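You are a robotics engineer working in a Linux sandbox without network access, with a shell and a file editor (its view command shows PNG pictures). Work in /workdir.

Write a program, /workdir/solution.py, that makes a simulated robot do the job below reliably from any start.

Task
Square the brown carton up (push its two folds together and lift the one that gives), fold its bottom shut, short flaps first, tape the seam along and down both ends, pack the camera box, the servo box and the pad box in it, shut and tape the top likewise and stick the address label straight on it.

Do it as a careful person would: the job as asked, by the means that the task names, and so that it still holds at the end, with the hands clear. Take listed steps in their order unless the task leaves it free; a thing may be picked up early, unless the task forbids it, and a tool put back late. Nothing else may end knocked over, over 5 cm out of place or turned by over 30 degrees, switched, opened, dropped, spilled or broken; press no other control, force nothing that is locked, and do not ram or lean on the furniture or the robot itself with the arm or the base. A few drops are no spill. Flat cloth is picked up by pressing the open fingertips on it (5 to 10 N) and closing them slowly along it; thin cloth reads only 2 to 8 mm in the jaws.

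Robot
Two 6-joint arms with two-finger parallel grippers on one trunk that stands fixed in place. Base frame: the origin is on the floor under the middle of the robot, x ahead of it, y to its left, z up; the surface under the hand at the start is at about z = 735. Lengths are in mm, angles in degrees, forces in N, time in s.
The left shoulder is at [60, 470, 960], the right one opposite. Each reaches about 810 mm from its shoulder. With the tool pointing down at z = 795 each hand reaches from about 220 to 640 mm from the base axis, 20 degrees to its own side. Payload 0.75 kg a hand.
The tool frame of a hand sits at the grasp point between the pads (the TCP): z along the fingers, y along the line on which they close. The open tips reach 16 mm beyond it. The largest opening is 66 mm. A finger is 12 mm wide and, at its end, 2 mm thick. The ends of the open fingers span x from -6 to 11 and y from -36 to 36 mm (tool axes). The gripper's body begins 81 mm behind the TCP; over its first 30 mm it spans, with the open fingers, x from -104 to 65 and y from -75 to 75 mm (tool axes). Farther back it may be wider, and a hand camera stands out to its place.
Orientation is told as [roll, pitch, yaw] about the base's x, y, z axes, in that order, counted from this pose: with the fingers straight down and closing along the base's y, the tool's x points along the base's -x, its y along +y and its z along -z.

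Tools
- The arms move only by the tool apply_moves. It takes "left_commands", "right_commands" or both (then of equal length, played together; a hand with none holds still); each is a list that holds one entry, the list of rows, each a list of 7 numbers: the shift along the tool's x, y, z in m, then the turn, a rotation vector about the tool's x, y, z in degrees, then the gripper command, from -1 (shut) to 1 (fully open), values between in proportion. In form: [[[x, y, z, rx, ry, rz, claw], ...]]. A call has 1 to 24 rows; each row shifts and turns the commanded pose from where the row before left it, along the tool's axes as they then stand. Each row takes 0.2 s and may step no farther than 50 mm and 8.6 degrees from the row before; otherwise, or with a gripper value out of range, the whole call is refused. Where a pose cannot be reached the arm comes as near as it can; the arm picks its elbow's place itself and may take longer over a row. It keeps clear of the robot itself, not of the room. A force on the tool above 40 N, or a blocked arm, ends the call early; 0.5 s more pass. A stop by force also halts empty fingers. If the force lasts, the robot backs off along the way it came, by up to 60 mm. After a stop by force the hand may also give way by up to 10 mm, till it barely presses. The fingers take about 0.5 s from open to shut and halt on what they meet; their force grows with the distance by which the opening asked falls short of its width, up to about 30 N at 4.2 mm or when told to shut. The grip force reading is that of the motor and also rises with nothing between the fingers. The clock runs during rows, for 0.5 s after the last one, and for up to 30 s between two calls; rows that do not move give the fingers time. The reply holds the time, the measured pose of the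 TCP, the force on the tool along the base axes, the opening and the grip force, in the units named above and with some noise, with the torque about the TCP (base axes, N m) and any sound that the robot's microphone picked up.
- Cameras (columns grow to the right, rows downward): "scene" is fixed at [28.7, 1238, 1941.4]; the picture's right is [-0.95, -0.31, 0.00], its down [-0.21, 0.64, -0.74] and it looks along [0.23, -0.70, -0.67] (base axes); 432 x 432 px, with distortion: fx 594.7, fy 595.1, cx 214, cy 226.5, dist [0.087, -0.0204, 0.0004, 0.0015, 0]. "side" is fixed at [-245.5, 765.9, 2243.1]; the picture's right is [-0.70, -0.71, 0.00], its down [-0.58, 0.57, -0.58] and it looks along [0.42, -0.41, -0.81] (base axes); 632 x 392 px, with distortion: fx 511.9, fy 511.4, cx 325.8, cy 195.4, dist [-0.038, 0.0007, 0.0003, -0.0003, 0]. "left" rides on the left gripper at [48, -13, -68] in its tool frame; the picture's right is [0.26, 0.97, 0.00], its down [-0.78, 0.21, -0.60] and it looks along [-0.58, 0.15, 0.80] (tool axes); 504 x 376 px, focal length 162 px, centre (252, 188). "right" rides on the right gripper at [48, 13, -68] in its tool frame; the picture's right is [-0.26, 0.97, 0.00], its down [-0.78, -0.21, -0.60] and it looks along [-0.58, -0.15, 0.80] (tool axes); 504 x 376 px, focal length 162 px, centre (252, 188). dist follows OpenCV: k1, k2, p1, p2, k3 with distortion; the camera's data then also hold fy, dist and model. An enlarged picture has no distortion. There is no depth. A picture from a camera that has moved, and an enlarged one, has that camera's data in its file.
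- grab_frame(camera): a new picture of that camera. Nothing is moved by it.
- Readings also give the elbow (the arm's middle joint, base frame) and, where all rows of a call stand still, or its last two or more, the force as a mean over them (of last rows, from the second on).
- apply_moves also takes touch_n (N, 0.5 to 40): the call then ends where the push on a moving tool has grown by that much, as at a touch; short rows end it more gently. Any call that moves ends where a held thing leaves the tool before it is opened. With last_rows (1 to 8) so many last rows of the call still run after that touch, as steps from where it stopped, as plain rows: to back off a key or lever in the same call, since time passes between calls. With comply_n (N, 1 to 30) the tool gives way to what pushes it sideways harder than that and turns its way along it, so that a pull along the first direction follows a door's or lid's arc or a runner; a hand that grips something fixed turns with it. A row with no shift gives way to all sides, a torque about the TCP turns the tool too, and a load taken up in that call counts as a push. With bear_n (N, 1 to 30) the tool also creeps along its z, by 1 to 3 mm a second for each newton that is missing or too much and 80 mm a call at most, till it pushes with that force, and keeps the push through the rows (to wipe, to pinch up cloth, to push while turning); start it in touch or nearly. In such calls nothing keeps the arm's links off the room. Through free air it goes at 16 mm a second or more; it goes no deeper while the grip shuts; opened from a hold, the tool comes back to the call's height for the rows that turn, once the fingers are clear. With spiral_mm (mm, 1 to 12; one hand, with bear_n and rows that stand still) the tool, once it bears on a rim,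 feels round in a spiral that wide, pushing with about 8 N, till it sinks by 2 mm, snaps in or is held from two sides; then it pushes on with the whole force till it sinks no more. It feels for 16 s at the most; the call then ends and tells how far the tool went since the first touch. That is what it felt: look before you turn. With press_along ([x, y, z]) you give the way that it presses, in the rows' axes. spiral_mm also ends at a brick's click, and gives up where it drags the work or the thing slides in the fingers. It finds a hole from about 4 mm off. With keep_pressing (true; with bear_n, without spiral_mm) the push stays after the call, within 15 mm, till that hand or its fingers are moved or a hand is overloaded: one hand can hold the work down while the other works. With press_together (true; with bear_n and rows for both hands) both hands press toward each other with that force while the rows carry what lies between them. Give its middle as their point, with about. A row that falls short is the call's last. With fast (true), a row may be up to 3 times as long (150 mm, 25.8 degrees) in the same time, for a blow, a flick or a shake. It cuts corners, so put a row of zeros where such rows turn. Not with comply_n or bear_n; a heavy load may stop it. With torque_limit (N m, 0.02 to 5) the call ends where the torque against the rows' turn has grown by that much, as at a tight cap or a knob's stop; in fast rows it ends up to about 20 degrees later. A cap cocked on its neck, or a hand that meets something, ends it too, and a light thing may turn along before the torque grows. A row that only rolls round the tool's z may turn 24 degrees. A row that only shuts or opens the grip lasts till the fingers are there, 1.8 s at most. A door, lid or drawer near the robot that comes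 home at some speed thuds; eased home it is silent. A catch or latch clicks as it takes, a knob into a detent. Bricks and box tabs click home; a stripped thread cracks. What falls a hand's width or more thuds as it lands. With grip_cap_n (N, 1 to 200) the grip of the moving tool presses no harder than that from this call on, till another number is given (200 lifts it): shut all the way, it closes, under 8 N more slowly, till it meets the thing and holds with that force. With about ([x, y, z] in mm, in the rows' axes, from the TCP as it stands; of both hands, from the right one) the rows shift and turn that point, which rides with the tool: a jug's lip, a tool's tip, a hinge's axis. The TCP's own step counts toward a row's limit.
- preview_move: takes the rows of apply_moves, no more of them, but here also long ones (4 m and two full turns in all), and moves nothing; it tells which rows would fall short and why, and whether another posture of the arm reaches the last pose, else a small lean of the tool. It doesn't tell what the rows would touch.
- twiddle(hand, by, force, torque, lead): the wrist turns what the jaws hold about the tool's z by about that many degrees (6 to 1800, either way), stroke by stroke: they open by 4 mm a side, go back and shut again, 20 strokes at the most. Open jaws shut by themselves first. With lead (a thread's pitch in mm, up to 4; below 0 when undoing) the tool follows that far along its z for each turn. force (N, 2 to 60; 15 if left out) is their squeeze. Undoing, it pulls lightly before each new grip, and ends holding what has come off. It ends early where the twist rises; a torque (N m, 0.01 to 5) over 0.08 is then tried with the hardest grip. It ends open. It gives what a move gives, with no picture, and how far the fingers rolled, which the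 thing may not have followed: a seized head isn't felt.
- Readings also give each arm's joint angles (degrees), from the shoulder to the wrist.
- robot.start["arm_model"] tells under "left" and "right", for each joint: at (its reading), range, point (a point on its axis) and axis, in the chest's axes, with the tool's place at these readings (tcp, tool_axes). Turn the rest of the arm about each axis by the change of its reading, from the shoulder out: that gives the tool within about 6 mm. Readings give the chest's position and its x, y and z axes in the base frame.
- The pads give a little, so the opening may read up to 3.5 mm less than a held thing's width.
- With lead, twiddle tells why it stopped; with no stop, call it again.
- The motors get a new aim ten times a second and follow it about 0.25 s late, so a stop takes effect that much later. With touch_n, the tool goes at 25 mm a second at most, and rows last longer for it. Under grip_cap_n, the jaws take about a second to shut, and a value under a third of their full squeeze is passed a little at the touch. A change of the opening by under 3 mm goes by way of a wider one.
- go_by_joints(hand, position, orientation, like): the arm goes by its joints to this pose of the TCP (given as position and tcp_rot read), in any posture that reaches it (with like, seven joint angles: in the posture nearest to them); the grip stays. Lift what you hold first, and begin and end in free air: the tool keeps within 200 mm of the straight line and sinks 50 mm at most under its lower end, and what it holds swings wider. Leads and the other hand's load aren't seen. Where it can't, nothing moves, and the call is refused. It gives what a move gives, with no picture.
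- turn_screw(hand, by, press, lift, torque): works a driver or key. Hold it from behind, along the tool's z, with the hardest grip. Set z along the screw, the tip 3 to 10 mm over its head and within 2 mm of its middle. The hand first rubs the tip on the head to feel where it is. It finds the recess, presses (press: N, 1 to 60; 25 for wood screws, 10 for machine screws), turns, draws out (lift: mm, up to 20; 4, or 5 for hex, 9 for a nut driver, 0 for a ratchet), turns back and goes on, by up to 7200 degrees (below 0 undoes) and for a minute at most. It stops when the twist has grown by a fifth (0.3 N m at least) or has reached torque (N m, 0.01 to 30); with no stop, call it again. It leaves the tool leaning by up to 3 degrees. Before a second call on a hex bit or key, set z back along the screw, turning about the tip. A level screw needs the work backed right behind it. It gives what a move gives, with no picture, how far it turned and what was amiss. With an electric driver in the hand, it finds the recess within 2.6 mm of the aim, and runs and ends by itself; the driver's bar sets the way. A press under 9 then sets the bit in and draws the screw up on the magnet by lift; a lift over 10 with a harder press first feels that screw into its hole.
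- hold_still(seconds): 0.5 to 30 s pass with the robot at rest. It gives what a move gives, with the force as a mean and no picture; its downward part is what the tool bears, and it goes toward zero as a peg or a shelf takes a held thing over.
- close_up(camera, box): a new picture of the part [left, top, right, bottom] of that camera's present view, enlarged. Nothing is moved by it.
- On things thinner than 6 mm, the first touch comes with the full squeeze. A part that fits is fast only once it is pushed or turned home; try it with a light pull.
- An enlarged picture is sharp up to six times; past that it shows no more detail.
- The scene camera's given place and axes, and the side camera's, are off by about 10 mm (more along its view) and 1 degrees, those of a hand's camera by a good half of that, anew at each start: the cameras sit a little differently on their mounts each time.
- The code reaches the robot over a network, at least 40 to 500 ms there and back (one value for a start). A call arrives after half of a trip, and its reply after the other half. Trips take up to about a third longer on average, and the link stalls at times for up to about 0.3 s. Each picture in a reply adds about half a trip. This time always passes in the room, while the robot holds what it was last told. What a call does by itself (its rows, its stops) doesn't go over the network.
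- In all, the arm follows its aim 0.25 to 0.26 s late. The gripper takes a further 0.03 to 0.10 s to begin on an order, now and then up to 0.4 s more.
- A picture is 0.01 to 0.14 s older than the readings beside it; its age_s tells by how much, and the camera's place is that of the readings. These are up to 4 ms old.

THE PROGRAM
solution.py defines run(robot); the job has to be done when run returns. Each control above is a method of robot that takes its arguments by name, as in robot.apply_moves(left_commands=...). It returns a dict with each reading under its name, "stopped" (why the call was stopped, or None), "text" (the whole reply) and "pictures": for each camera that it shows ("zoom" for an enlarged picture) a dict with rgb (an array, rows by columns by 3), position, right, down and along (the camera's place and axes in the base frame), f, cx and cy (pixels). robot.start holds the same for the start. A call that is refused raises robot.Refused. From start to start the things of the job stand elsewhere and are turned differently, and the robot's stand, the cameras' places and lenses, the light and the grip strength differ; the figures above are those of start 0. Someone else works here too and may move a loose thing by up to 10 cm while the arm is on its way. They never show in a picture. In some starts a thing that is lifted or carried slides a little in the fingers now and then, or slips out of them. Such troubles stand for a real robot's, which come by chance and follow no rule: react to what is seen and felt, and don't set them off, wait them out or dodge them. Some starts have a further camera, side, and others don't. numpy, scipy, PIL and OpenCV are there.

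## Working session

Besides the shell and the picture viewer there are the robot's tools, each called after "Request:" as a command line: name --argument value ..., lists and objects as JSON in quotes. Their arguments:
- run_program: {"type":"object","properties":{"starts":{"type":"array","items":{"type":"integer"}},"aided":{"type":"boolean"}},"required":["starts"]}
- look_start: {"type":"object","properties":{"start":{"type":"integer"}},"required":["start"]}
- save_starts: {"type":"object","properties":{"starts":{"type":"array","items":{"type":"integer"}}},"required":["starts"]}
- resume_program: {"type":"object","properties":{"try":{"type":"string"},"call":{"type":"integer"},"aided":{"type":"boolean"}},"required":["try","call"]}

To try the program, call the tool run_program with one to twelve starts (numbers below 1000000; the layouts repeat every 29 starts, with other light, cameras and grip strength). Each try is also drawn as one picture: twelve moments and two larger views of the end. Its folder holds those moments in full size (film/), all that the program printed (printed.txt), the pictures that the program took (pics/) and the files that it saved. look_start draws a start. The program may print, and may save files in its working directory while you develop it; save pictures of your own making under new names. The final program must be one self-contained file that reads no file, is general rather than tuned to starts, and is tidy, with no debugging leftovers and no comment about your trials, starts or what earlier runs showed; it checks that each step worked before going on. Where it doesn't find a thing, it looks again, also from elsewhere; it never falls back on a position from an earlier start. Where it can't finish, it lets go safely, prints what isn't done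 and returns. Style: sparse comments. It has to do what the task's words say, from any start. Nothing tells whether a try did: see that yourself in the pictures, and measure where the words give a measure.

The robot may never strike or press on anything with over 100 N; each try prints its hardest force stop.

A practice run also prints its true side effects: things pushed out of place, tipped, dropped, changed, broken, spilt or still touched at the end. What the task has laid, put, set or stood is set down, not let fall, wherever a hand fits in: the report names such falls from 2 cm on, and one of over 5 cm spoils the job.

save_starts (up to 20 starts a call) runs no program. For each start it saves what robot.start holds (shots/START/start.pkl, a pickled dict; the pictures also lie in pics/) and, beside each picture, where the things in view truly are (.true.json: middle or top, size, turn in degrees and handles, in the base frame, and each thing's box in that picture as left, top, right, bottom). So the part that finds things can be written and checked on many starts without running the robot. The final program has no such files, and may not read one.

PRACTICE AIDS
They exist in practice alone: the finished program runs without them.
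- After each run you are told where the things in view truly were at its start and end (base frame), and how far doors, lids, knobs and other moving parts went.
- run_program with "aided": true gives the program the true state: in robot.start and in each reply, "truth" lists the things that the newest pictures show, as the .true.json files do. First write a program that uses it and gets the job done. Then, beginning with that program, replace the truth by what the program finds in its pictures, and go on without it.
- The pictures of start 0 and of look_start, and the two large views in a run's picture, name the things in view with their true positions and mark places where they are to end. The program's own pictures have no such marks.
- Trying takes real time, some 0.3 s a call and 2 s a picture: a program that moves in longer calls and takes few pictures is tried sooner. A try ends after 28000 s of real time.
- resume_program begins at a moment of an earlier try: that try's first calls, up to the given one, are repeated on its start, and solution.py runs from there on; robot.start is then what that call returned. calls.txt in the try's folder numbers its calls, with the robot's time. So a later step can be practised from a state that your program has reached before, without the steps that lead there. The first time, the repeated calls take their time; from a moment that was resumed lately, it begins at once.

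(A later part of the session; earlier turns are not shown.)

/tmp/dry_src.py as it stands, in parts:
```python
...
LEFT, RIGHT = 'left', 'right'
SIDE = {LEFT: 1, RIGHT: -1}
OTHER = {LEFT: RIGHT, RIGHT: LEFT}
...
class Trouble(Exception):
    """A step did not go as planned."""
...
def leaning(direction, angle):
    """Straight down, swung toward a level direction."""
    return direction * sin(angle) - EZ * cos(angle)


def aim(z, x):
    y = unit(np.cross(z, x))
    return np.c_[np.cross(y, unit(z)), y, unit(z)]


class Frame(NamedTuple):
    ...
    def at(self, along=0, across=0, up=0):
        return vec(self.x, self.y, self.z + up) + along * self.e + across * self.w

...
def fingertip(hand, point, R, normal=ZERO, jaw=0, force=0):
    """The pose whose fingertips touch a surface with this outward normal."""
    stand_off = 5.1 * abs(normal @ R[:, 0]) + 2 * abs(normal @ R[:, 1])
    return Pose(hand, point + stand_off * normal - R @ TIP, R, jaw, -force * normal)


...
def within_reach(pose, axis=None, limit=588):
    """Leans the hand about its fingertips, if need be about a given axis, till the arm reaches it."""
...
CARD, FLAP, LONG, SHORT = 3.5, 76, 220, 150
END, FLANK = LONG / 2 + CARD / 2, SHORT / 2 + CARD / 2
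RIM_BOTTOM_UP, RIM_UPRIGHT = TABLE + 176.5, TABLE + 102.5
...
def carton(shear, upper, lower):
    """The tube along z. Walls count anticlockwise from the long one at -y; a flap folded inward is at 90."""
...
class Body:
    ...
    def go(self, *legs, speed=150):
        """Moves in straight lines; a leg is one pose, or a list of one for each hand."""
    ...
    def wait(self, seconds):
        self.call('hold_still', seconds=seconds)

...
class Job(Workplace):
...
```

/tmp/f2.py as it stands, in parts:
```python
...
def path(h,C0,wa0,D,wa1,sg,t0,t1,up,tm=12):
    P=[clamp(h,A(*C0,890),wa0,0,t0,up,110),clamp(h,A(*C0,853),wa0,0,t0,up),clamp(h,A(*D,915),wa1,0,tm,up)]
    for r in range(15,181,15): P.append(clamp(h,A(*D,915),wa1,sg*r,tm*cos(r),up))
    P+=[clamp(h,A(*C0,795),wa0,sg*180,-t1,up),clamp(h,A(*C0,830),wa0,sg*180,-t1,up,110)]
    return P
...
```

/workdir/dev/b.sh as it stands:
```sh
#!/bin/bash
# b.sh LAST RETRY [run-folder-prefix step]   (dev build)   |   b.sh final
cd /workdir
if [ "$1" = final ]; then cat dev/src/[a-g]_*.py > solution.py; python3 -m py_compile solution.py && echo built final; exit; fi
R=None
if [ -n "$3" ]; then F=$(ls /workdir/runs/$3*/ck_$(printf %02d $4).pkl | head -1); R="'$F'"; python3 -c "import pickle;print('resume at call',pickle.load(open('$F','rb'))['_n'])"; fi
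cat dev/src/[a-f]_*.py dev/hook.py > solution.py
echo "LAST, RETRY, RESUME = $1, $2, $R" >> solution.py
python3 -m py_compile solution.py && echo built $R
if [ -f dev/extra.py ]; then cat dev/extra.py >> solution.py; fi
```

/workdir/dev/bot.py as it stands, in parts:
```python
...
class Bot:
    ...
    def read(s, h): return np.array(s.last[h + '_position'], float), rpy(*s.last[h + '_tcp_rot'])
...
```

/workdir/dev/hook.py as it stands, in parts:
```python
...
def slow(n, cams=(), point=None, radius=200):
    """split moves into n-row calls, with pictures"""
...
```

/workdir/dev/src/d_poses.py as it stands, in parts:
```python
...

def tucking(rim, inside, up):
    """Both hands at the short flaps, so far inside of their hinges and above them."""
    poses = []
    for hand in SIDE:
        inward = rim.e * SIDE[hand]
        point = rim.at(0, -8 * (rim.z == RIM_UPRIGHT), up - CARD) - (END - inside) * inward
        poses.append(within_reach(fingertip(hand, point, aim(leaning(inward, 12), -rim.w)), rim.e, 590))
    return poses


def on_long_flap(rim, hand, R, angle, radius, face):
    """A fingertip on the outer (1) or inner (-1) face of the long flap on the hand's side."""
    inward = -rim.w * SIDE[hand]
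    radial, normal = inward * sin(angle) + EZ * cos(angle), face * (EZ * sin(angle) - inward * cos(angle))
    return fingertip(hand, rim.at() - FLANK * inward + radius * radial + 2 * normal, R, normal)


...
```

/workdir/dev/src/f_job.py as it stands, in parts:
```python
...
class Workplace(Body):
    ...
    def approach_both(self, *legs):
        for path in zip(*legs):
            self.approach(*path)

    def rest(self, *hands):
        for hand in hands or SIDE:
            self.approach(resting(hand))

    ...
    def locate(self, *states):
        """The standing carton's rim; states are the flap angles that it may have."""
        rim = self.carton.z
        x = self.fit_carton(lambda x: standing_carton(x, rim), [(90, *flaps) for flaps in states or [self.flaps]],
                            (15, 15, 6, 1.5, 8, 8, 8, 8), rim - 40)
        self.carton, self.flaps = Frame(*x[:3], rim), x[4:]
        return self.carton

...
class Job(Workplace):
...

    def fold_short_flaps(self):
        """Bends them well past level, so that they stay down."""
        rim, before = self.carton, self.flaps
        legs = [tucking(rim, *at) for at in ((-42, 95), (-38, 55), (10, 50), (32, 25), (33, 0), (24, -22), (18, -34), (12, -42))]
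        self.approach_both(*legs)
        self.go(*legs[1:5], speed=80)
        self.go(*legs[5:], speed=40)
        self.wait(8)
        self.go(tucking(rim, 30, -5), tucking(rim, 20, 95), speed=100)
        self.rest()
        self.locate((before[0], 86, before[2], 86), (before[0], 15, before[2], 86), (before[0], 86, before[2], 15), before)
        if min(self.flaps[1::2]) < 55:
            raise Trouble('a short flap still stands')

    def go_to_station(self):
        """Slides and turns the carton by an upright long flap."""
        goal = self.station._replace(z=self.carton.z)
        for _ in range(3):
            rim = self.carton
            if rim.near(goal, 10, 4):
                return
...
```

```bash
cd /workdir; cat > /tmp/p.py <<'E'
import sys; sys.path.insert(0,'dev'); from sub import sub
s=open('dev/src/d_poses.py').read()
a=s.index("def tucking"); b=s.index("def on_long_flap")
s=s[:a]+'''def tucking(rim, hand, inside, up, lean=12):
    """The fingertips at the short flap on the hand's side, so far inside of its hinge and above it."""
    inward = rim.e * SIDE[hand]
    point = rim.at(0, -8 * (rim.z == RIM_UPRIGHT), up - CARD) - (END - inside) * inward
    return within_reach(fingertip(hand, point, aim(leaning(inward, lean), -rim.w)), rim.e, 590)


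'''+s[b:]
open('dev/src/d_poses.py','w').write(s)
s=open('dev/src/f_job.py').read()
a=s.index("    def fold_short_flaps"); b=s.index("        self.locate((before[0], 86, before[2], 86)")
s=s[:a]+'''    def fold_short_flaps(self):
        """Bends each in while the other hand backs the carton, then both well past level, so that they stay down."""
        rim, before = self.carton, self.flaps

        def both(*at):
            return [tucking(rim, hand, *at) for hand in SIDE]

        deep = [both(*at) for at in ((33, 0), (24, -22), (18, -34), (12, -42))]
        self.approach_both(both(-42, 95, 22), both(-25, -8, 22), both(10, 50, 22), *deep)
        for hand in RIGHT, LEFT:
            backing = [tucking(rim, OTHER[hand], *at, 22) for at in ((-30, 60), (-25, -8), (-6, -8))]
            self.go([tucking(rim, hand, -30, 55, 22), backing[0]], *backing[1:], speed=80)
            self.go(*[tucking(rim, hand, *at) for at in ((10, 50, 22), (32, 25), (33, 0))], speed=50)
            self.go([tucking(rim, hand, 15, 70, 22), backing[1]], [tucking(rim, hand, -30, 70, 22), backing[0]], speed=100)
        self.go(both(0, 70), both(33, 50), deep[0], speed=80)
        self.go(*deep[1:], speed=40)
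        self.wait(8)
        self.go(both(30, -5), both(20, 95), speed=100)
        self.rest()
'''+s[b:]
open('dev/src/f_job.py','w').write(s)
E
python3 /tmp/p.py; python3 dev/dry2.py 0 4; dev/b.sh 20 0 076 15; dev/L 076 0 999 a | grep -v "^     fit" | cut -c1-190 | sed -n 135,185p
```

```text
## 0 edge 235 station (380, 0, -34) 581s | 2 carton->(370,180) camera->(595,410) servo->(536,304)
## 4 edge 335 station (420, -30, -40) 603s | 1 tape->(556,-208) | 2 carton->(430,225) camera->(609,468) servo->(393,465) pad->(595,378)
resume at call 427
built '/workdir/runs/076_start0/ck_15.pkl'
===== 10 line it up, call 321, 511s, cpu 11
===== 11 open the top, call 321, 511s, cpu 11
  . 322 514s a  l [ 330  320 1040] e[-2.4  0.5  0. ] r0.4 F[1 0 0] o0.1   
  . 323 516s g  l [ 403  213 1032] e[-0.6  0.9  0.4] r0.1 F[-6  1 -2] o0.1   
  . 324 517s g  l [407  52 981] e[-0.3  0.5 -0.7] r0.2 F[-6  5 -3] o0.1   
  . 325 519s a  r [ 330 -320 1040] e[ 0.5 -0.2  4.2] r0.9 F[ 1  1 -1] o0.0   
  . 326 521s g  r [ 365 -212 1011] e[-0.2 -0.4 -0.4] r0.2 F[-4 -3 -1] o0.0   
  . 327 523s g  r [344 -42 981] e[ 0.4  0.3 -0.7] r0.2 F[-3 -5 -2] o0.0   
  . 328 525s a  l [412  60 903] e[-1.1 -1.2 -1.1] r0.4 F[ 0 -2  4] o0.1 r [339 -50 903] e[2.9 2.9 7.6] r1.2 F[ 4  4 16] o0.0   
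  . 329 528s a  l [451 116 856] e[-4.4 -7.7  5. ] r0.9 F[-2 -1  6] o0.1 r [ 300 -106  856] e[1.1 2.3 5.7] r0.8 F[1 1 7] o0.0   
  . 331 536s a  l [417  67 963] e[ 0.7  1.2 -0.8] r0.5 F[-6  6 -2] o0.1 r [334 -57 963] e[-1.1 -0.7 -1.5] r0.5 F[-3 -5 -2] o0.0   
  . 332 538s g  l [ 404  220 1022] e[0.6 0.  0.3] r0.3 F[ 5 -2  0] o0.1   
  . 333 539s g  l [ 330  320 1040] e[0.1 0.  0.5] r0.3 F[3 0 1] o0.1   
  . 334 541s a  l [ 330  320 1040] e[-0. -0.  1.] r0.5 F[ 2  0 -1] o65.7   
  . 335 543s g  r [ 356 -218  999] e[-0.2 -0.2  0.9] r0.4 F[4 3 0] o0.0   
  . 336 545s g  r [ 330 -320 1040] e[-0.4 -0.   0.7] r0.3 F[4 2 0] o0.0   
  . 337 547s a  r [ 330 -320 1040] e[-0.8 -0.3  0.5] r0.5 F[ 4  1 -1] o66.1   
   locate (373 4 -33.1) [-46.4   1.9 -48.1   1.6] TRUE (371 2 -34) z787 bT=-48 fB=90 fT=-48 lB=90 lW=88
===== 12 pack the camera box, call 341, 547s, cpu 12
   locate (374 4 -33.0) [-46.5   1.7 -47.7   1.6] TRUE (371 2 -34) z787 bT=-48 fT=-48 lW=88
   find camera box (606 323 96.7) TRUE [603.0, 317.0, 752.0] 96.0 tilt 0
   plan_box camera box (606 323 96.7)
  . 349 553s g  l [482 330 966] e[-0.4  0.6  0.1] r0.3 F[-5  1 -1] o65.7   
  . 350 555s g  l [606 323 835] e[-1.6  0.5 -1. ] r0.5 F[-7  2  0] o65.7   
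   find camera box (603 324 96.4) TRUE [603.0, 317.0, 752.0] 96.0 tilt 0
  . 354 557s a  l [603 324 795] e[ 0.  -0.5 -2.4] r0.4 F[ 2 -1  3] o65.7   
  . 355 559s a  l [603 324 770] e[-1.2 -0.  -1.2] r0.6 F[2 0 2] o65.7   
  . 356 560s a  l [603 324 770] e[-1.2  0.2 -1.7] r0.6 F[-4  2  3] o51.2   
  . 357 566s a  l [365  10 950] e[-1.6  0.4 -2.6] r0.2 F[-5  7 -3] o51.2   
  . 358 568s a  l [387   2 840] e[-2.5  2.9 -4.5] r1.0 F[-6  7  0] o51.2   
   in_hand [0.2 1.9 0. ]
  . 360 569s a  l [405  -4 825] e[-0.2  2.1 -2.1] r0.5 F[-6  8  0] o51.2   
  . 361 571s a  l [405  -4 779] e[ 1.5  0.9 -1.4] r0.5 F[-2  2  2] o51.2   
  . 362 573s a  l [405  -4 779] e[ 1.1  1.9 -7. ] r0.6 F[ 2 -4  2] o56.9   
  . 363 576s a  l [365  10 952] e[0.7 1.  2.2] r0.1 F[ 0  0 -2] o56.9   
  . 364 578s a  l [365  10 952] e[ 1.  -0.3  6. ] r0.7 F[ 6 -9  0] o65.9   
  . 366 580s g  l [ 395  194 1018] e[ 0.8 -0.2  0.4] r0.2 F[ 5 -3  2] o65.9   
  . 367 581s g  l [ 330  320 1040] e[0.5 0.2 0.1] r0.2 F[5 0 1] o65.9   
===== 13 pack the servo box, call 367, 581s, cpu 13
   locate (374 3 -33.1) [-46.9   0.4 -47.8   1. ] TRUE (372 2 -34) z787 bB=90 bT=-48 fB=90 fT=-48 lW=88 rB=90
   find servo box (529 295 75.8) TRUE [527.0, 290.0, 755.0] -105.0 tilt 0
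   plan_box servo box (529 295 75.8)
  . 375 586s a  l [ 330  320 1040] e[0.2 0.4 0.2] r0.3 F[4 1 1] o63.0   
  . 376 587s g  l [436 318 958] e[0.3 0.  0.3] r0.3 F[-4  1  0] o63.0   
  . 377 589s g  l [529 295 841] e[ 1.2 -0.1 -0.1] r0.1 F[-6  2  1] o63.0   
   find servo box (527 296 75.3) TRUE [527.0, 290.0, 755.0] -105.0 tilt 0
  . 381 591s a  l [527 296 801] e[ 0.5 -1.4 -0.8] r0.4 F[ 1 -1  1] o63.0   
  . 382 592s a  l [527 296 776] e[-2.  -0.2 -0.5] r0.4 F[1 0 2] o63.0   
  . 383 594s a  l [527 296 776] e[-1.9 -0.4 -1.4] r0.3 F[ 2  0 10] o43.5   
  . 384 598s a  l [366   8 953] e[-1.   1.  -0.4] r0.4 F[-5  6 -4] o43.3   
  . 385 601s a  l [352  -9 846] e[ 0.2  0.2 -1.8] r0.6 F[ 1 -1  1] o43.3   
```

Request:
resume_program --try "076_start0" --call 427 --aided true

```text
start 0: the program ran to its end; ended at 865 s after 111 calls; force stops 0; side effects: none; picture: runs/078_start0/film.png
truly, at the start (base frame, mm): brown carton middle [361.0, 96.0, 737.0], turned -94.0 degrees; camera box middle [613.0, 236.0, 752.0], turned 89.0 degrees; brown carton inside top [317.0, 99.0, 813.0], turned -94.0 degrees; servo box middle [523.0, 282.0, 755.0], turned -104.0 degrees; pad box middle [439.0, 391.0, 751.0], turned 6.0 degrees; address label middle [498.0, -450.0, 810.0], turned -100.0 degrees; ball of twine middle [435.0, 520.0, 770.0], turned -90.0 degrees; brown carton back bottom flap middle [261.0, -47.0, 746.0], turned to 0.0 degrees (shut 90.0, open 0.0); brown carton back wall middle [350.0, -54.0, 746.0], turned to 178.0 degrees (shut 90.0, open 0.0); brown carton left wall middle [364.0, 131.0, 743.0], turned to 2.0 degrees (shut 90.0, open 0.0); brown carton left top flap middle [449.0, 124.0, 743.0], turned to 0.0 degrees (shut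 90.0, open 0.0); brown carton back top flap middle [438.0, -61.0, 746.0], turned to 0.0 degrees (shut 90.0, open 0.0); brown carton front bottom flap middle [273.0, 103.0, 737.0], turned to 0.0 degrees (shut 90.0, open 0.0); brown carton left bottom flap middle [279.0, 137.0, 743.0], turned to 0.0 degrees (shut 90.0, open 0.0); brown carton front top flap middle [450.0, 89.0, 737.0], turned to 0.0 degrees (shut 90.0, open 0.0); red tape gun middle [433.0, -275.0, 764.0], turned -5.0 degrees
truly, at the end (base frame, mm): brown carton middle [336.0, -66.0, 787.0], turned 145.0 degrees; camera box middle [410.0, -12.0, 759.0], turned 56.0 degrees; brown carton inside top [380.0, -3.0, 743.0], turned 145.0 degrees; servo box middle [336.0, -18.0, 761.0], turned -125.0 degrees; pad box middle [379.0, 49.0, 757.0], turned 56.0 degrees; address label middle [498.0, -450.0, 810.0], turned -100.0 degrees; red tape gun middle [432.0, -273.0, 764.0], turned -5.0 degrees; brown carton front top flap middle [354.0, -41.0, 861.0], turned to 53.1 degrees (shut 90.0, open 0.0); brown carton back top flap middle [404.0, 36.0, 861.0], turned to 53.3 degrees (shut 90.0, open 0.0); brown carton right top flap middle [319.0, 40.0, 835.0], turned to 88.0 degrees (shut 90.0, open 0.0); ball of twine middle [435.0, 520.0, 770.0], turned -90.0 degrees; brown carton right wall middle [287.0, 62.0, 787.0], turned to 88.8 degrees (shut 90.0, open 0.0); brown carton left top flap middle [439.0, -45.0, 835.0], turned to 88.0 degrees (shut 90.0, open 0.0); label feeder middle [531.0, -456.0, 772.0], turned -100.0 degrees; brown carton back wall middle [422.0, 61.0, 787.0], turned to 91.2 degrees (shut 90.0, open 0.0); brown carton left wall middle [471.0, -66.0, 787.0], turned to 88.8 degrees (shut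 90.0, open 0.0)
truly, parts that move: brown carton back bottom flap turns from 90 (shut) to 0 (open) degrees: 0 at the start, 0 to 90.1 on the way, 90 at the end; brown carton back wall turns from 90 (shut) to 0 (open) degrees: 178 at the start, 91.2 to 178 on the way, 91.2 at the end; brown carton left wall turns from 90 (shut) to 0 (open) degrees: 2 at the start, 2 to 88.8 on the way, 88.8 at the end; brown carton left top flap turns from 90 (shut) to 0 (open) degrees: 0 at the start, 0 to 145.1 on the way, 88 at the end; brown carton back top flap turns from 90 (shut) to 0 (open) degrees: 0 at the start, -47.8 to 90.4 on the way, 53.3 at the end; brown carton front bottom flap turns from 90 (shut) to 0 (open) degrees: 0 at the start, 0 to 90.1 on the way, 90 at the end; brown carton left bottom flap turns from 90 (shut) to 0 (open) degrees: 0 at the start, 0 to 89.8 on the way, 89.7 at the end; brown carton front top flap turns from 90 (shut) to 0 (open) degrees: 0 at the start, -47.9 to 90.4 on the way, 53.1 at the end
```

```bash
cd /workdir; dev/L 078 0 999 a | grep -v "^     fit" | grep -v " g  " | cut -c1-190
```

```text
## 078_start0/log.txt
===== 15 fold the short top flaps, call 427, 650s, cpu 1
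  . 428 652s a  l [ 330  320 1040] e[0.3 0.2 0.8] r0.4 F[3 0 0] o0.1   
  . 431 657s a  r [ 330 -320 1040] e[-3.4 -0.3  3.6] r0.8 F[-1  0  0] o0.0   
  . 433 663s a  l [267  64 841] e[0.8 1.1 0.3] r0.2 F[-1  4  0] o0.1 r [494 -84 904] e[ 0.5 -0.2  2.2] r0.5 F[2 0 1] o0.0   
  . 434 666s a  r [440 -47 850] e[ 3.6 -2.7  8.2] r0.7 F[ 1 -1  8] o0.0   
  . 435 668s a  l [246  77 909] e[ 0.3 -1.1 -0.4] r0.4 F[ 0  0 -4] o0.1 r [494 -85 919] e[ 0.2 -0.4 -2.6] r0.2 F[-8 -5  0] o0.0   
  . 436 671s a  l [246  77 904] e[-0.6 -0.3 -3.2] r0.3 F[0 0 2] o0.1 r [475 -70 841] e[-0.3 -1.8 -2.5] r0.3 F[-6 -5  1] o0.0   
  . 437 674s a  l [302  42 850] e[ 3.2 -4.4  8. ] r1.3 F[ 2 -4  8] o0.1   
  . 438 676s a  l [246  77 919] e[ 0.8 -0.4 -0.7] r0.4 F[ 1 -5  0] o0.1 r [494 -85 909] e[-0.1 -1.7  1.5] r0.2 F[-1  0 -3] o0.0   
  . 439 679s a  l [302  42 850] e[ 4.2 -1.   7.8] r1.3 F[ 2 -3  8] o0.1 r [440 -47 850] e[-4.1  3.5  3. ] r0.7 F[-4 -2  6] o0.0   
  . 440 681s a  l [284  53 808] e[12.5 -8.2 14.8] r2.8 F[ 9 -9 16] o0.1 r [458 -58 808] e[-5.1  8.4  8.8] r1.1 F[-15  -7   9] o0.0   
  . 442 692s a  l [291  49 945] e[ 0.7 -0.6  2. ] r0.4 F[ 0  0 -3] o0.1 r [450 -55 945] e[ 0.5 -0.8  2.3] r0.4 F[-1 -1 -3] o0.0   
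  . 445 698s a  l [ 330  320 1040] e[-1.1 -0.2  0.8] r0.3 F[5 0 1] o66.0   
  . 447 702s a  r [ 330 -320 1040] e[-0.3 -0.3  0.2] r0.5 F[5 0 1] o66.2   
   locate (377 2 -34.7) [-44.1  81.4 -48.9  87.1] TRUE (375 -1 -35) z787 bB=90 bT=-48 fB=90 fT=-48 lB=90 lT=87 lW=88 rT=86
===== 16 fold the long top flaps, call 451, 702s, cpu 4
  . 452 708s a  l [ 330  320 1040] e[-2.1  0.1  1. ] r0.3 F[2 0 0] o0.0   
  . 454 712s a  r [ 330 -320 1040] e[-0.9 -0.4  0.1] r0.6 F[ 0  0 -1] o0.2   
  . 457 717s a  l [454 127 867] e[-0.5  0.4  0.4] r0.3 F[ 3 -2 -3] o0.0 r [ 289 -119  868] e[ 0.1 -0.9  0.5] r0.5 F[-2 -4  1] o0.2   
  . 458 722s a  l [386  30 852] e[ 5.6 -0.7  9.4] r1.5 F[1 0 7] o0.0 r [356 -22 851] e[ 2.4 -1.   4.9] r0.4 F[-3 -5  6] o0.2   
  . 460 730s a  l [421  80 930] e[ 0.7 -1.9  2.1] r0.2 F[-1  0 -3] o0.0 r [321 -73 930] e[-1.3 -0.7  1.5] r0.3 F[3 4 0] o0.2   
  . 462 734s a  l [ 330  320 1040] e[-1.2  0.4  0.3] r0.2 F[ 3 -1 -1] o65.8   
  . 467 742s a  r [ 330 -320 1040] e[ 0.9 -0.8 -0.5] r0.8 F[-1  1  1] o66.2   
   locate (380 4 -34.7) [51.1 86.5 51.1 88.6] TRUE (379 -1 -35) z787 bT=50 fT=51 lT=88 lW=89 rB=90 rT=88
===== 17 tape the top, call 471, 742s, cpu 6
   locate (380 4 -34.6) [51.  84.5 50.9 88.6] TRUE (379 -1 -35) z787 bT=50 fT=51 lT=88 lW=89 rT=88
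  . 476 748s a  r [ 330 -320 1040] e[ 1.  -0.4 -0.9] r0.6 F[0 0 1] o40.2   
   find tape gun (437 -273 -5.2) TRUE [435.0, -275.0, 764.0] -6.0 tilt 0
  . 482 754s a  r [ 401 -286  794] e[-1.3 -0.6  2. ] r0.8 F[1 1 2] o40.2   
  . 483 755s a  r [ 401 -286  764] e[-0.6 -0.6 -1.1] r0.4 F[-1  0  1] o40.2   
  . 484 757s a  r [ 401 -286  764] e[-0.5 -0.7 -1.5] r0.4 F[-3 -1  4] o21.7   
  . 485 758s a  r [ 401 -286  944] e[-2.2 -0.8  1.4] r0.2 F[ 0  0 -7] o21.7   
  . 486 764s a  r [ 560 -211 1136] e[ 0.6  0.3 -3.3] r0.2 F[-4 -3 -5] o21.7   
  . 487 766s a  r [ 547 -111 1086] e[ 0.2 -0.3 -4. ] r0.6 F[-6 -2 -4] o21.7   
  . 489 770s a  l [339  33 867] e[ 0.8 -3.   6.8] r1.0 F[-1  2  8] o65.8   
  . 490 773s a  l [339  33 854] e[ 0.5 -2.6  2.5] r0.7 F[-1  2 33] o65.2   
  . 491 775s a  r [ 599 -147  934] e[-0.4 -2.9 -2.6] r0.6 F[-5 -1 -2] o21.7   
   in_hand [ 1.5 -2.1 -1.8]
  . 493 776s a  r [ 589 -137  936] e[ 0.6 -0.   0.7] r0.3 F[ 5  1 -8] o21.7   
  . 494 778s a  r [ 581 -132  936] e[ 2.5 -1.6  1.2] r0.5 F[ 6  2 -8] o21.7   
  . 495 781s a  r [ 581 -132  971] e[-0.4  0.5 -3.8] r0.7 F[ 6 -3 -8] o23.5 HEARD rip, rip  
  . 496 782s a  r [ 582 -133  971] e[ 0.9  0.1 -0.7] r0.2 F[-1  0 -6] o21.8   
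  . 497 786s a  r [ 494  -72 1036] e[1.8 0.4 0.2] r0.4 F[ 5  2 -7] o22.1   
   in_hand [6.2 0.1 4.7]
  . 499 788s a  r [ 494  -72 1036] e[ 2.3  1.5 -3.5] r0.3 F[ 0  0 -2] o22.1   
  . 500 792s a  r [ 440  -35 1039] e[ 0.9 -0.9 -5.2] r1.0 F[ 4  3 -4] o22.1   
  . 501 795s a  l [327  42 897] e[-1.3 -0.1 -1.2] r0.3 F[ 2 -5 -2] o65.9   
  . 502 799s a  l [438 115 917] e[-0.3  0.2 -1.1] r0.2 F[-4  2  0] o0.0   
  . 503 804s a  r [ 300   62 1036] e[ 2.2  0.4 -4.2] r0.7 F[ 0 -4  4] o22.1 HEARD snap  
  . 504 805s a  r [ 288   70 1036] e[ 1.7  0.5 -3.9] r0.3 F[ 0 -3  3] o22.1   
  . 505 809s a  l [431  35 854] e[-0.9  1.8  1.9] r0.1 F[-8 12 30] o0.0   
  . 506 811s a  r [ 255   93 1032] e[ 2.  -1.1 -4.6] r0.6 F[ 1 -6  5] o22.1   
  . 507 816s a  r [153 164 939] e[ 0.2 -0.2 -3.7] r0.2 F[ 0 -5 -2] o22.1   
   in_hand [-2.3 -0.  -2.8]
  . 509 818s a  r [158 160 938] e[0.8 0.2 1.8] r0.6 F[ 1 -1 -7] o22.1   
  . 510 821s a  r [158 160 908] e[-1.8  0.8 -0. ] r0.6 F[-4 -4  1] o22.4 HEARD rip, rip  
  . 511 822s a  r [153 164 908] e[ 1.8 -1.2 -1.9] r0.3 F[ 0 -6 -2] o22.4   
  . 512 824s a  r [171 151 946] e[-0.9  0.6  0.3] r0.2 F[ 0  6 -7] o22.4   
  . 513 825s a  r [158 160 946] e[ 0.1  1.  -3.8] r0.7 F[ 0 -6 -3] o22.4   
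  . 514 826s a  r [146 168 946] e[-0.5  1.2 -2.9] r0.7 F[ 0 -6 -3] o22.4   
  . 515 827s a  r [134 177 946] e[-1.3  1.1 -4.2] r0.9 F[ 0 -7 -2] o22.4 HEARD snap  
  . 516 828s a  r [137 175 965] e[0.7 1.8 3. ] r0.2 F[-1  6 -7] o22.4   
  . 517 831s a  l [465  84 917] e[-0.7 -1.4  0.7] r0.4 F[ 0  0 -3] o0.0   
  . 519 835s a  l [ 330  320 1040] e[-1.   0.2  1.1] r0.6 F[ 2 -1  0] o65.8   
  . 520 838s a  r [ 381    6 1094] e[-0.  -2.   0.7] r0.6 F[ 4  5 -4] o22.4   
   in_hand [1.3 0.  0.6]
  . 522 841s a  r [ 548 -109 1093] e[ 0.5 -0.3 -3. ] r0.6 F[-4 -3 -4] o22.4   
  . 523 846s a  r [ 467 -283  987] e[-0.   0.1 -2. ] r0.4 F[-5 -2 -7] o21.4   
  . 524 849s a  r [ 392 -286  942] e[-1.4  0.6  0.4] r0.4 F[-5 -3 -6] o21.9   
   in_hand [  3.1  -0.8 -24.4]
  . 526 852s a  r [ 389 -286  800] e[ 0.9  0.1 -0. ] r0.3 F[ 1  0 -2] o21.9   
  . 527 853s a  r [ 389 -286  770] e[1.  1.6 1.8] r0.3 F[1 1 0] o21.9   
  . 528 854s a  r [ 389 -286  757] e[0.6 1.6 2.7] r0.5 F[-3 -1  5] o21.9   
  . 529 855s a  r [ 389 -286  759] e[0.3 1.5 0.7] r0.7 F[ 3  2 -4] o21.8   
  . 530 857s a  r [ 389 -286  759] e[0.5 0.7 1.1] r0.4 F[ 2  1 -3] o39.8   
  . 531 859s a  r [ 389 -286  890] e[-0.6  1.4 -0.3] r0.4 F[ 1 -1 -2] o39.8   
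  . 534 864s a  r [ 330 -320 1040] e[-1.4  0.5  1.3] r0.5 F[3 0 0] o65.7   
   locate (381 2 -34.7) [52.7 86.3 54.2 88.7] TRUE (379 -2 -35) z787 bT=53 fB=90 fT=53 lT=88 lW=89 rT=88
   TROUBLE the tape does not hold the flaps ['tape:1649']
===== FAILED tape the top
```

```bash
cd /workdir; ls runs/078*/ runs/078*/pics | head -80; sed -n 152,214p dev/job.py
```

```text
runs/078_start0/:
calls.txt
ck_16.pkl
ck_17.pkl
film
film.png
log.txt
pics
printed.txt
solution.py
v0451_carton.jpg
v0471_carton.jpg
v0475_carton.jpg
v0481_tape_gun.jpg
v0492_inhand.jpg
v0498_inhand.jpg
v0508_inhand.jpg
v0521_inhand.jpg
v0525_inhand.jpg
v0538_carton.jpg

runs/078_start0/pics:
502_left.json
502_left.png
503_right.json
503_right.png
504_zoom.json
504_zoom.png
505_zoom.json
505_zoom.png
523_left.json
523_left.png
524_right.json
524_right.png
525_zoom.json
525_zoom.png
526_zoom.json
526_zoom.png
527_left.json
527_left.png
528_right.json
528_right.png
529_zoom.json
529_zoom.png
530_zoom.json
530_zoom.png
534_right.json
534_right.png
535_zoom.json
535_zoom.png
536_zoom.json
536_zoom.png
548_right.json
548_right.png
554_right.json
554_right.png
565_right.json
565_right.png
578_right.json
578_right.png
582_right.json
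582_right.png
593_left.json
593_left.png
594_right.json
594_right.png
595_zoom.json
595_zoom.png
596_zoom.json
596_zoom.png
    def tape(s):
        lift = 7
        G = lambda a, z, l: {R_: s.gun(a, z + lift, l)}
        P = s.C + 110 * s.e + s.top * EZ
        s.go(G(150, 20, -3), G(145, -40, -3)); s.inhand('p0'); s.go(G(140, -40, -3))
        s.go(G(117, -40, -3), speed=25); s.snap('side', 'p1', P, 150)
        s.go(G(117, 0, -3), speed=25); s.snap('side', 'p2', P, 150)
        s.go(G(117, 6, 0), G(108, 2, 0), G(90, -2, 0), speed=25); s.snap('side', 'p3', P, 150)
        s.go(G(20, -2, 5), speed=40); s.snap('side', 'p4', P, 150); s.snap('scene', 'p5', P, 150); s.inhand('p6')
    def tape2(s):
        G = lambda a, z, l: {R_: s.gun(a, z + 10, l)}
        P = s.C + 60 * s.e + s.top * EZ
        s.go(G(100, 50, 10)); s.inhand('p0')
        for z in (25, 15, 10, 5, 0): s.go(G(100, z, 10), speed=25)
        s.snap('scene', 'p1', P, 120)
        for a in (80, 60, 40): s.go(G(a, 0, 10), speed=30)
        s.snap('scene', 'p2', P, 120)
        s.go(G(40, 30, 10), speed=30); s.snap('scene', 'p3', P, 120)
        s.go(G(60, 70, 10), speed=30); s.snap('scene', 'p4', P, 120)
        s.go(G(130, 90, 10), speed=50); s.snap('scene', 'p5', P, 120); s.snap('side', 'p6', P, 150)
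        s.go({L: s.holder(-45, 70)}, speed=50); s.go({L: (A(330, 200, 1030), None)}); s.snap('side', 'p7', P, 150)
        log(list(s.T))
    def G(s, a, z, l, fe=0, fz=0, twist=0):
        p, R = s.gun(a, z, l)
        return {R_: (p, rv(-s.w * twist) @ R, None, fe * s.e + fz * EZ)}
    def tape5(s):
        a = s.arm[R_]; a.load = (4.2, A(60, 0, 0)); G = s.G
        P = s.C + s.top * EZ
        s.go({L: (*s.holder(-45, -3), -25 * EZ)}, speed=30); s.frame('q0')
        l = -30
        s.go(G(160, 40, -5), G(150, -42, l)); s.inhand('p0'); a.point = s.Hp + s.HR @ A(142, -49, 0); s.go(G(135, -42, l), speed=50)
        s.go(G(125, -42, l), G(125, -42, l, -5.5, 0, -5), speed=25); s.frame('q0')
        for z in (-35, -28, -21, -14, -7): s.go(G(125, z, l, -5.5, 0, -5), speed=25)
        s.go(G(127, -7, l), speed=25); s.frame('q0')
        s.go(G(127, 18, -20), G(105, 18, 0), speed=40); s.snap('scene', 'p1', P + 90 * s.e, 120)
        s.go(G(105, 12, 0), G(105, 12, 0, 0, -8), speed=25)
        for x, l in ((95, 2), (85, 4), (75, 6), (65, 8)): s.go(G(x, 12, l, 0, -8), speed=30)
        s.snap('scene', 'p2', P + 90 * s.e, 120); s.frame('q0')
    def side(s, up, f=0):
        R = aim(rz(-75) @ s.e * sin(32) - EZ * cos(32), x=-EZ)
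        return {L: (s.C + 20 * s.e + 48 * s.w + (s.top + up) * EZ - R @ A(6, 0, 16), R, 0, -f * EZ)}
    def tape6(s):
        G = s.G; P = s.C + s.top * EZ
        s.go({L: s.holder(-45, 0)}, {L: s.holder(-60, 40)}, speed=60); s.frame('q1')
        p, R, g, f = s.side(60)[L]
        s.go({L: (p + 70 * s.w - 40 * s.e, R, 0)})
        for x, l in ((30, 10), (0, 12), (-40, 15), (-80, 20), (-105, 25)): s.go(G(x, 12, l, 0, -8), speed=40)
        s.frame('q2'); s.snap('scene', 'p3', P, 150)
    def tape6b(s):
        G = s.G; P = s.C + s.top * EZ
        s.go(s.side(30), s.side(0), s.side(-3, 20), speed=80)
        s.go(G(-108, 14, 30), G(-130, 14, 50), G(-130, -16, 62), speed=40)
        s.go(G(-125, -16, 62), G(-125, -16, 62, 5, 0, 7), speed=25)
        for z in (-22, -28, -34, -40, -43, -46, -49): s.go(G(-125, z, 62, 5, 0, 7), speed=25)
        s.frame('q3')
        s.go(G(-132, -49, 62), speed=40)
        for a in (-150, -165, -180, -195, -210, -225):
            s.go(G(a, -45, 45), speed=60)
            if 'snap' in s.last['text']: break
        s.go(G(a - 10, -35, 40), speed=60)
        s.go(G(-190, 60, 10)); s.go(s.side(0), s.side(60)); s.go({L: (A(480, 330, 1000), None)})
        s.snap('scene', 'p5', P - 50 * s.e, 200); s.snap('side', 'p6', P - 50 * s.e, 200)
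    def put_gun(s):
```

View /workdir/runs/078_start0/film.png

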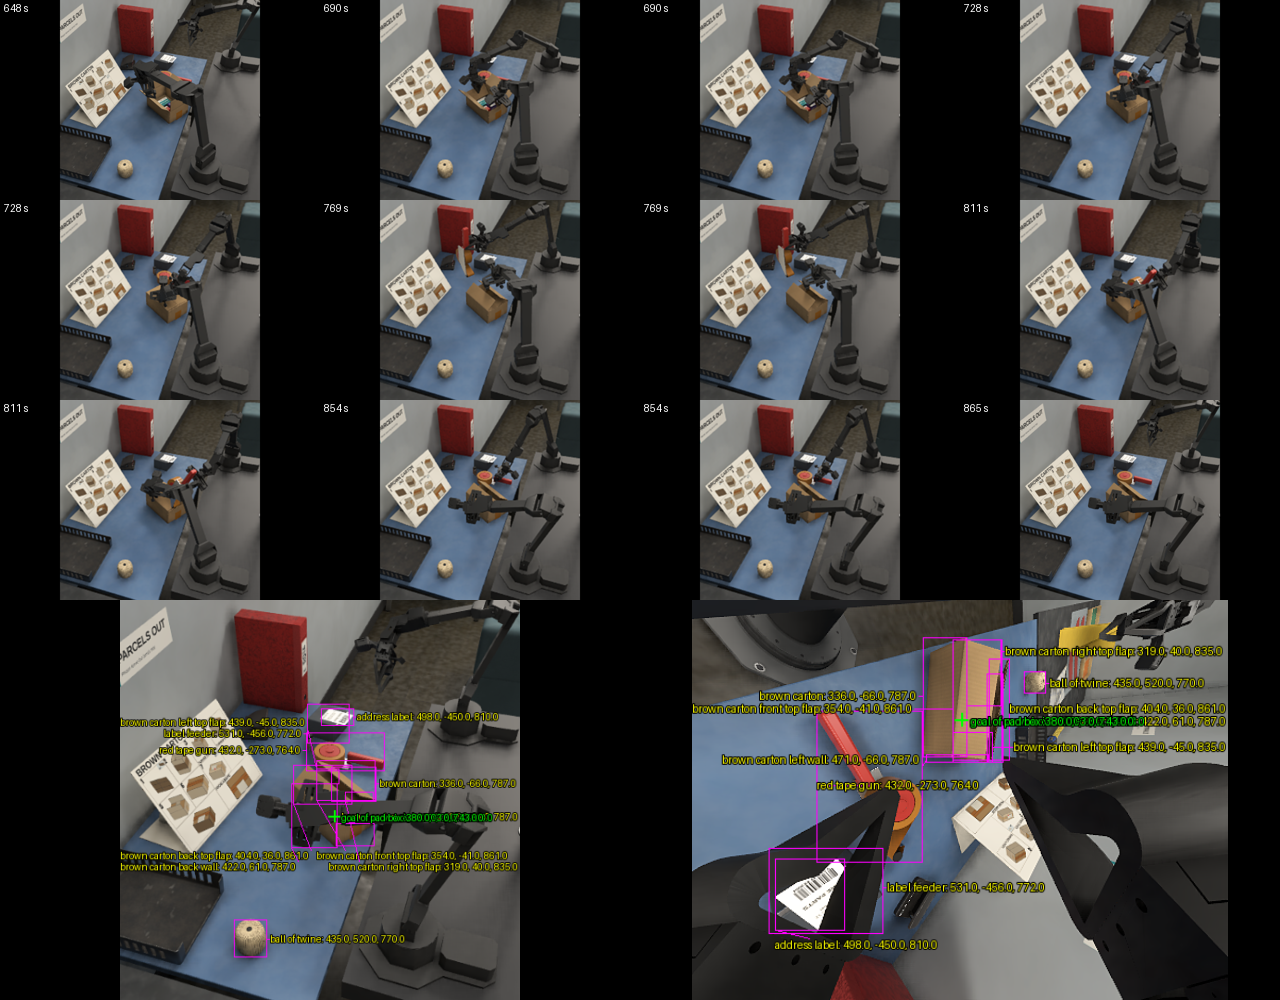

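```bash
cd /workdir; cat > dev/extra.py <<'E'
_st = Job.start_tape
def st(self):
    slow(4, (LEFT, 'scene', 'side'), self.carton.at(90, 0, 15), 110); _st(self)
Job.start_tape = st
def et(self): raise Trouble('enough')
Job.end_tape = et
E
dev/b.sh 20 0 078 17
```

```text
resume at call 471
built '/workdir/runs/078_start0/ck_17.pkl'
```

Request:
resume_program --try "078_start0" --call 471 --aided true

```text
start 0: the program ran to its end; ended at 863 s after 177 calls; force stops 0; side effects: carton back top is still touched; pk gun is still touched; pk gun does not stay where it was left; picture: runs/079_start0/film.png
truly, at the start (base frame, mm): brown carton middle [361.0, 96.0, 737.0], turned -94.0 degrees; camera box middle [613.0, 236.0, 752.0], turned 89.0 degrees; brown carton inside top [317.0, 99.0, 813.0], turned -94.0 degrees; servo box middle [523.0, 282.0, 755.0], turned -104.0 degrees; pad box middle [439.0, 391.0, 751.0], turned 6.0 degrees; address label middle [498.0, -450.0, 810.0], turned -100.0 degrees; ball of twine middle [435.0, 520.0, 770.0], turned -90.0 degrees; brown carton back bottom flap middle [261.0, -47.0, 746.0], turned to 0.0 degrees (shut 90.0, open 0.0); brown carton back wall middle [350.0, -54.0, 746.0], turned to 178.0 degrees (shut 90.0, open 0.0); brown carton left wall middle [364.0, 131.0, 743.0], turned to 2.0 degrees (shut 90.0, open 0.0); brown carton left top flap middle [449.0, 124.0, 743.0], turned to 0.0 degrees (shut 90.0, open 0.0); brown carton back top flap middle [438.0, -61.0, 746.0], turned to 0.0 degrees (shut 90.0, open 0.0); brown carton front bottom flap middle [273.0, 103.0, 737.0], turned to 0.0 degrees (shut 90.0, open 0.0); brown carton left bottom flap middle [279.0, 137.0, 743.0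], turned to 0.0 degrees (shut 90.0, open 0.0); brown carton front top flap middle [450.0, 89.0, 737.0], turned to 0.0 degrees (shut 90.0, open 0.0); red tape gun middle [433.0, -275.0, 764.0], turned -5.0 degrees
truly, at the end (base frame, mm): brown carton middle [336.0, -65.0, 787.0], turned 145.0 degrees; camera box middle [410.0, -10.0, 758.0], turned 56.0 degrees; brown carton inside top [380.0, -2.0, 743.0], turned 145.0 degrees; servo box middle [337.0, -17.0, 761.0], turned -124.0 degrees; pad box middle [379.0, 50.0, 757.0], turned 56.0 degrees; address label middle [498.0, -450.0, 810.0], turned -100.0 degrees; brown carton back top flap middle [400.0, 32.0, 838.0], turned to 90.3 degrees (shut 90.0, open 0.0); red tape gun middle [283.0, 72.0, 1001.0], turned -28.0 degrees; brown carton left top flap middle [439.0, -43.0, 834.0], turned to 90.0 degrees (shut 90.0, open 0.0); brown carton back wall middle [422.0, 63.0, 787.0], turned to 91.1 degrees (shut 90.0, open 0.0); brown carton front top flap middle [358.0, -33.0, 838.0], turned to 90.3 degrees (shut 90.0, open 0.0); brown carton right top flap middle [319.0, 42.0, 834.0], turned to 90.0 degrees (shut 90.0, open 0.0); brown carton left wall middle [471.0, -64.0, 787.0], turned to 88.9 degrees (shut 90.0, open 0.0); brown carton left bottom flap middle [439.0, -43.0, 740.0], turned to 89.7 degrees (shut 90.0, open 0.0); brown carton front bottom flap middle [358.0, -33.0, 737.0], turned to 90.0 degrees (shut 90.0, open 0.0); brown carton right wall middle [287.0, 63.0, 787.0], turned to 88.9 degrees (shut 90.0, open 0.0)
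truly, parts that move: brown carton back bottom flap turns from 90 (shut) to 0 (open) degrees: 0 at the start, 0 to 90.1 on the way, 90 at the end; brown carton back wall turns from 90 (shut) to 0 (open) degrees: 178 at the start, 91.1 to 178 on the way, 91.1 at the end; brown carton left wall turns from 90 (shut) to 0 (open) degrees: 2 at the start, 2 to 88.9 on the way, 88.9 at the end; brown carton left top flap turns from 90 (shut) to 0 (open) degrees: 0 at the start, 0 to 145.1 on the way, 90 at the end; brown carton back top flap turns from 90 (shut) to 0 (open) degrees: 0 at the start, -47.8 to 90.4 on the way, 90.3 at the end; brown carton front bottom flap turns from 90 (shut) to 0 (open) degrees: 0 at the start, 0 to 90.1 on the way, 90 at the end; brown carton left bottom flap turns from 90 (shut) to 0 (open) degrees: 0 at the start, 0 to 89.8 on the way, 89.7 at the end; brown carton front top flap turns from 90 (shut) to 0 (open) degrees: 0 at the start, -47.9 to 90.4 on the way, 90.3 at the end
```

```bash
cd /workdir; rm dev/extra.py; dev/L 079 0 999 a | grep -v TRUE | cut -c1-190; ls runs/079*/s0* | xargs -n1 basename | tr '\n' ' '
```

```text
## 079_start0/log.txt
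===== 17 tape the top, call 471, 743s, cpu 1
     fit [381.4   3.9 -34.5  91.5  50.7  86.4  50.8  88.6] [60 78 36 63]
  . 476 746s a  r [ 330 -320 1040] e[ 0.6 -0.8 -1.2] r0.9 F[-1  0  2] o39.9   
  . 477 748s g  r [ 360 -314  938] e[-0.  -0.1  0.7] r0.2 F[-4 -1  0] o39.9   
  . 478 750s g  r [ 398 -286  854] e[ 0.  -0.5  0.3] r0.2 F[-5 -3  2] o39.9   
     fit [ 436.9 -272.9   -5.2] [95 87 76]
  . 482 753s a  r [ 400 -286  794] e[-0.7 -0.3  1.9] r0.6 F[1 1 2] o39.9   
  . 483 754s a  r [ 400 -286  764] e[0.5 0.4 0.3] r0.3 F[1 1 2] o39.9   
  . 484 756s a  r [ 400 -286  764] e[-0.2  0.4 -0.8] r0.1 F[0 0 5] o21.8   
  . 485 757s a  r [ 400 -286  944] e[-3.  -0.6  1.3] r0.2 F[ 0  0 -7] o21.8   
  . 486 763s a  r [ 561 -211 1137] e[ 0.2 -0.9 -3.3] r0.6 F[-4 -3 -3] o21.8   
  . 487 765s a  r [ 548 -111 1086] e[-0.5 -0.9 -3.2] r0.7 F[-5 -2 -4] o22.0   
  . 488 767s g  l [341  33 947] e[ 0.4 -0.2 -0.5] r0.1 F[-2  4  0] o65.9   
  . 489 769s a  l [341  33 867] e[ 0.3 -3.7  7.7] r1.2 F[-1  0  9] o65.7   
  . 490 772s a  l [341  33 854] e[-0.  -2.9  2.5] r0.4 F[-1  2 33] o65.4   
  . 491 773s a  r [ 572 -127 1005] e[ 0.  -2.5 -1.9] r0.6 F[-5 -3 -3] o21.7   
  . 495 775s a  r [ 601 -147  934] e[-0.7 -3.3 -3.4] r0.3 F[-5 -1 -3] o21.7   
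     fit [ 8.3 -1.  -3.1  0.9] [77]
   in_hand [ 8.3 -1.  -3.1]
  . 500 778s a  r [ 593 -140  941] e[ 0.7 -1.7  0.7] r0.4 F[ 6  2 -8] o21.7   
  . 504 780s a  r [ 585 -134  941] e[ 1.6 -3.4  1.3] r0.4 F[ 6  2 -8] o21.7   
  . 508 782s a  r [ 585 -134  945] e[-0.1 -2.3 -0.3] r0.5 F[ 6 -3 -8] o22.9 HEARD rip  
  . 512 785s a  r [ 585 -134  959] e[-1.4 -0.5 -2.1] r0.5 F[ 5 -3 -8] o23.3   
  . 516 787s a  r [ 585 -134  973] e[-1.3  0.5 -2.5] r0.7 F[ 3 -3 -8] o23.0 HEARD rip  
  . 520 789s a  r [ 585 -134  976] e[-0.6  1.4 -2.1] r0.7 F[ 2 -2 -8] o23.0   
  . 524 791s a  r [ 587 -135  976] e[ 0.4 -0.7  0. ] r0.1 F[-1  1 -7] o22.4   
  . 528 794s a  r [ 574 -126 1001] e[ 0.6 -0.1  0.2] r0.3 F[ 6  2 -7] o21.6   
  . 532 796s a  r [ 558 -116 1022] e[ 1.7  0.4 -0.8] r0.4 F[ 6  2 -5] o21.6   
  . 536 799s a  r [ 533  -98 1030] e[-1.  -2.1  0.2] r0.4 F[ 6  2 -6] o21.6   
  . 540 801s a  r [ 508  -81 1038] e[-0.5 -1.5  2.6] r0.4 F[ 6  3 -6] o21.6   
  . 544 803s a  r [ 496  -73 1043] e[ 0.3 -1.7  1. ] r0.3 F[ 4  4 -6] o21.6   
     fit [3.6 0.5 3.5 1.6] [54]
   in_hand [3.6 0.5 3.5]
  . 549 806s a  r [ 495  -73 1040] e[-2.2 -1.  -3.1] r0.3 F[ 2  0 -2] o21.6   
  . 553 808s a  r [ 491  -70 1040] e[-0.3 -1.4 -3.4] r0.4 F[4 2 0] o21.6 HEARD rip  
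  . 557 810s a  r [ 472  -57 1042] e[ 0.8 -0.1 -3.1] r0.8 F[5 2 0] o21.6 HEARD rip  
  . 561 813s a  r [ 454  -45 1042] e[ 1.5 -1.4 -3.3] r0.6 F[ 4  4 -2] o21.6 HEARD rip  
  . 565 815s a  r [ 440  -35 1043] e[ 0.3 -1.4 -3.5] r0.8 F[ 4  3 -1] o21.6   
  . 569 818s a  l [341  33 856] e[-0.3 -3.   1.2] r0.9 F[ 4 -6 10] o65.8   
  . 573 820s a  l [338  35 867] e[-1.5  1.4  0.7] r0.2 F[ 2 -3 -3] o66.0   
  . 577 822s a  l [328  41 897] e[-0.8  1.9 -0.8] r0.2 F[ 3 -4 -2] o66.0   
  . 581 825s a  l [356  60 902] e[0.9 0.1 0.2] r0.3 F[ 2 -5  0] o0.0   
  . 585 827s a  l [384  78 907] e[-1.1 -1.3  0.8] r0.2 F[-3  3  0] o0.0   
  . 589 829s a  l [411  97 912] e[-0.1  1.2  0.2] r0.2 F[-5  3  0] o0.0   
  . 593 831s a  l [439 115 917] e[-0.7  1.5 -0.1] r0.2 F[-4  2  0] o0.0   
  . 597 834s a  r [ 417  -20 1043] e[ 1.3 -2.8 -3. ] r0.5 F[5 5 0] o21.6 HEARD rip  
  . 601 836s a  r [ 394   -4 1043] e[ 0.6 -1.2 -2.9] r0.7 F[ 2  2 -2] o21.6 HEARD rip  
  . 605 839s a  r [ 370   13 1043] e[-0.2 -1.4 -3. ] r0.8 F[1 0 0] o21.6 HEARD rip  
  . 609 841s a  r [ 346   29 1042] e[ 2.4 -0.3 -2.7] r0.6 F[-2 -5  7] o21.6 HEARD rip  
  . 613 844s a  r [ 323   45 1042] e[ 2.1 -0.6 -2.7] r0.5 F[-1 -5  5] o21.6 HEARD rip  
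  . 617 846s a  r [ 299   61 1040] e[ 3.6 -0.6 -2.7] r0.5 F[-1 -5  5] o21.6 HEARD rip  
  . 621 848s a  r [ 288   69 1040] e[ 2.5  0.1 -2.9] r0.5 F[ 0 -5  6] o21.6 HEARD rip  
  . 625 850s a  l [434  61 897] e[-1.1 -1.5  0.1] r0.2 F[-4  4  0] o0.0   
  . 629 853s a  l [432  35 857] e[-1.9 -1.9 -0. ] r0.4 F[0 1 5] o0.0   
  . 633 855s a  l [432  35 855] e[-1.5 -2.   1.3] r0.4 F[-2  3 21] o0.0   
  . 637 857s a  l [432  35 854] e[-1.4 -2.   2. ] r0.4 F[-6  7 28] o0.0   
  . 641 860s a  r [ 265   85 1037] e[ 2.7 -0.3 -3.2] r0.5 F[ 1 -4  6] o21.6 HEARD rip  
  . 645 862s a  r [ 254   93 1036] e[ 2.3 -0.3 -3.1] r0.7 F[ 0 -5  5] o21.6   
   TROUBLE enough ['tape:1641', 'et:1886']
===== FAILED tape the top
s0494.jpg s0498.jpg s0503.jpg s0507.jpg s0511.jpg s0515.jpg s0519.jpg s0523.jpg s0527.jpg s0531.jpg s0535.jpg s0539.jpg s0543.jpg s0547.jpg s0552.jpg s0556.jpg s0560.jpg s0564.jpg s0568.jpg s0572.jpg s0576.jpg s0580.jpg s0584.jpg s0588.jpg s0592.jpg s0596.jpg s0600.jpg s0604.jpg s0608.jpg s0612.jpg s0616.jpg s0620.jpg s0624.jpg s0628.jpg s0632.jpg s0636.jpg s0640.jpg s0644.jpg s0648.jpg 
```

```bash
cd /workdir/runs/079*; python3 - <<'E'
from PIL import Image
import numpy as np
fs=['s0507','s0523','s0531','s0535','s0539','s0543','s0547','s0552','s0560','s0568','s0600','s0648']
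ims=[np.array(Image.open(f+'.jpg')) for f in fs]
print(ims[0].shape)
ims=[im[:,504:504+376] for im in ims]
Image.fromarray(np.vstack([np.hstack(ims[i:i+4]) for i in (0,4,8)])).save('/tmp/m.png')
E
```

```text
(376, 1490, 3)
```

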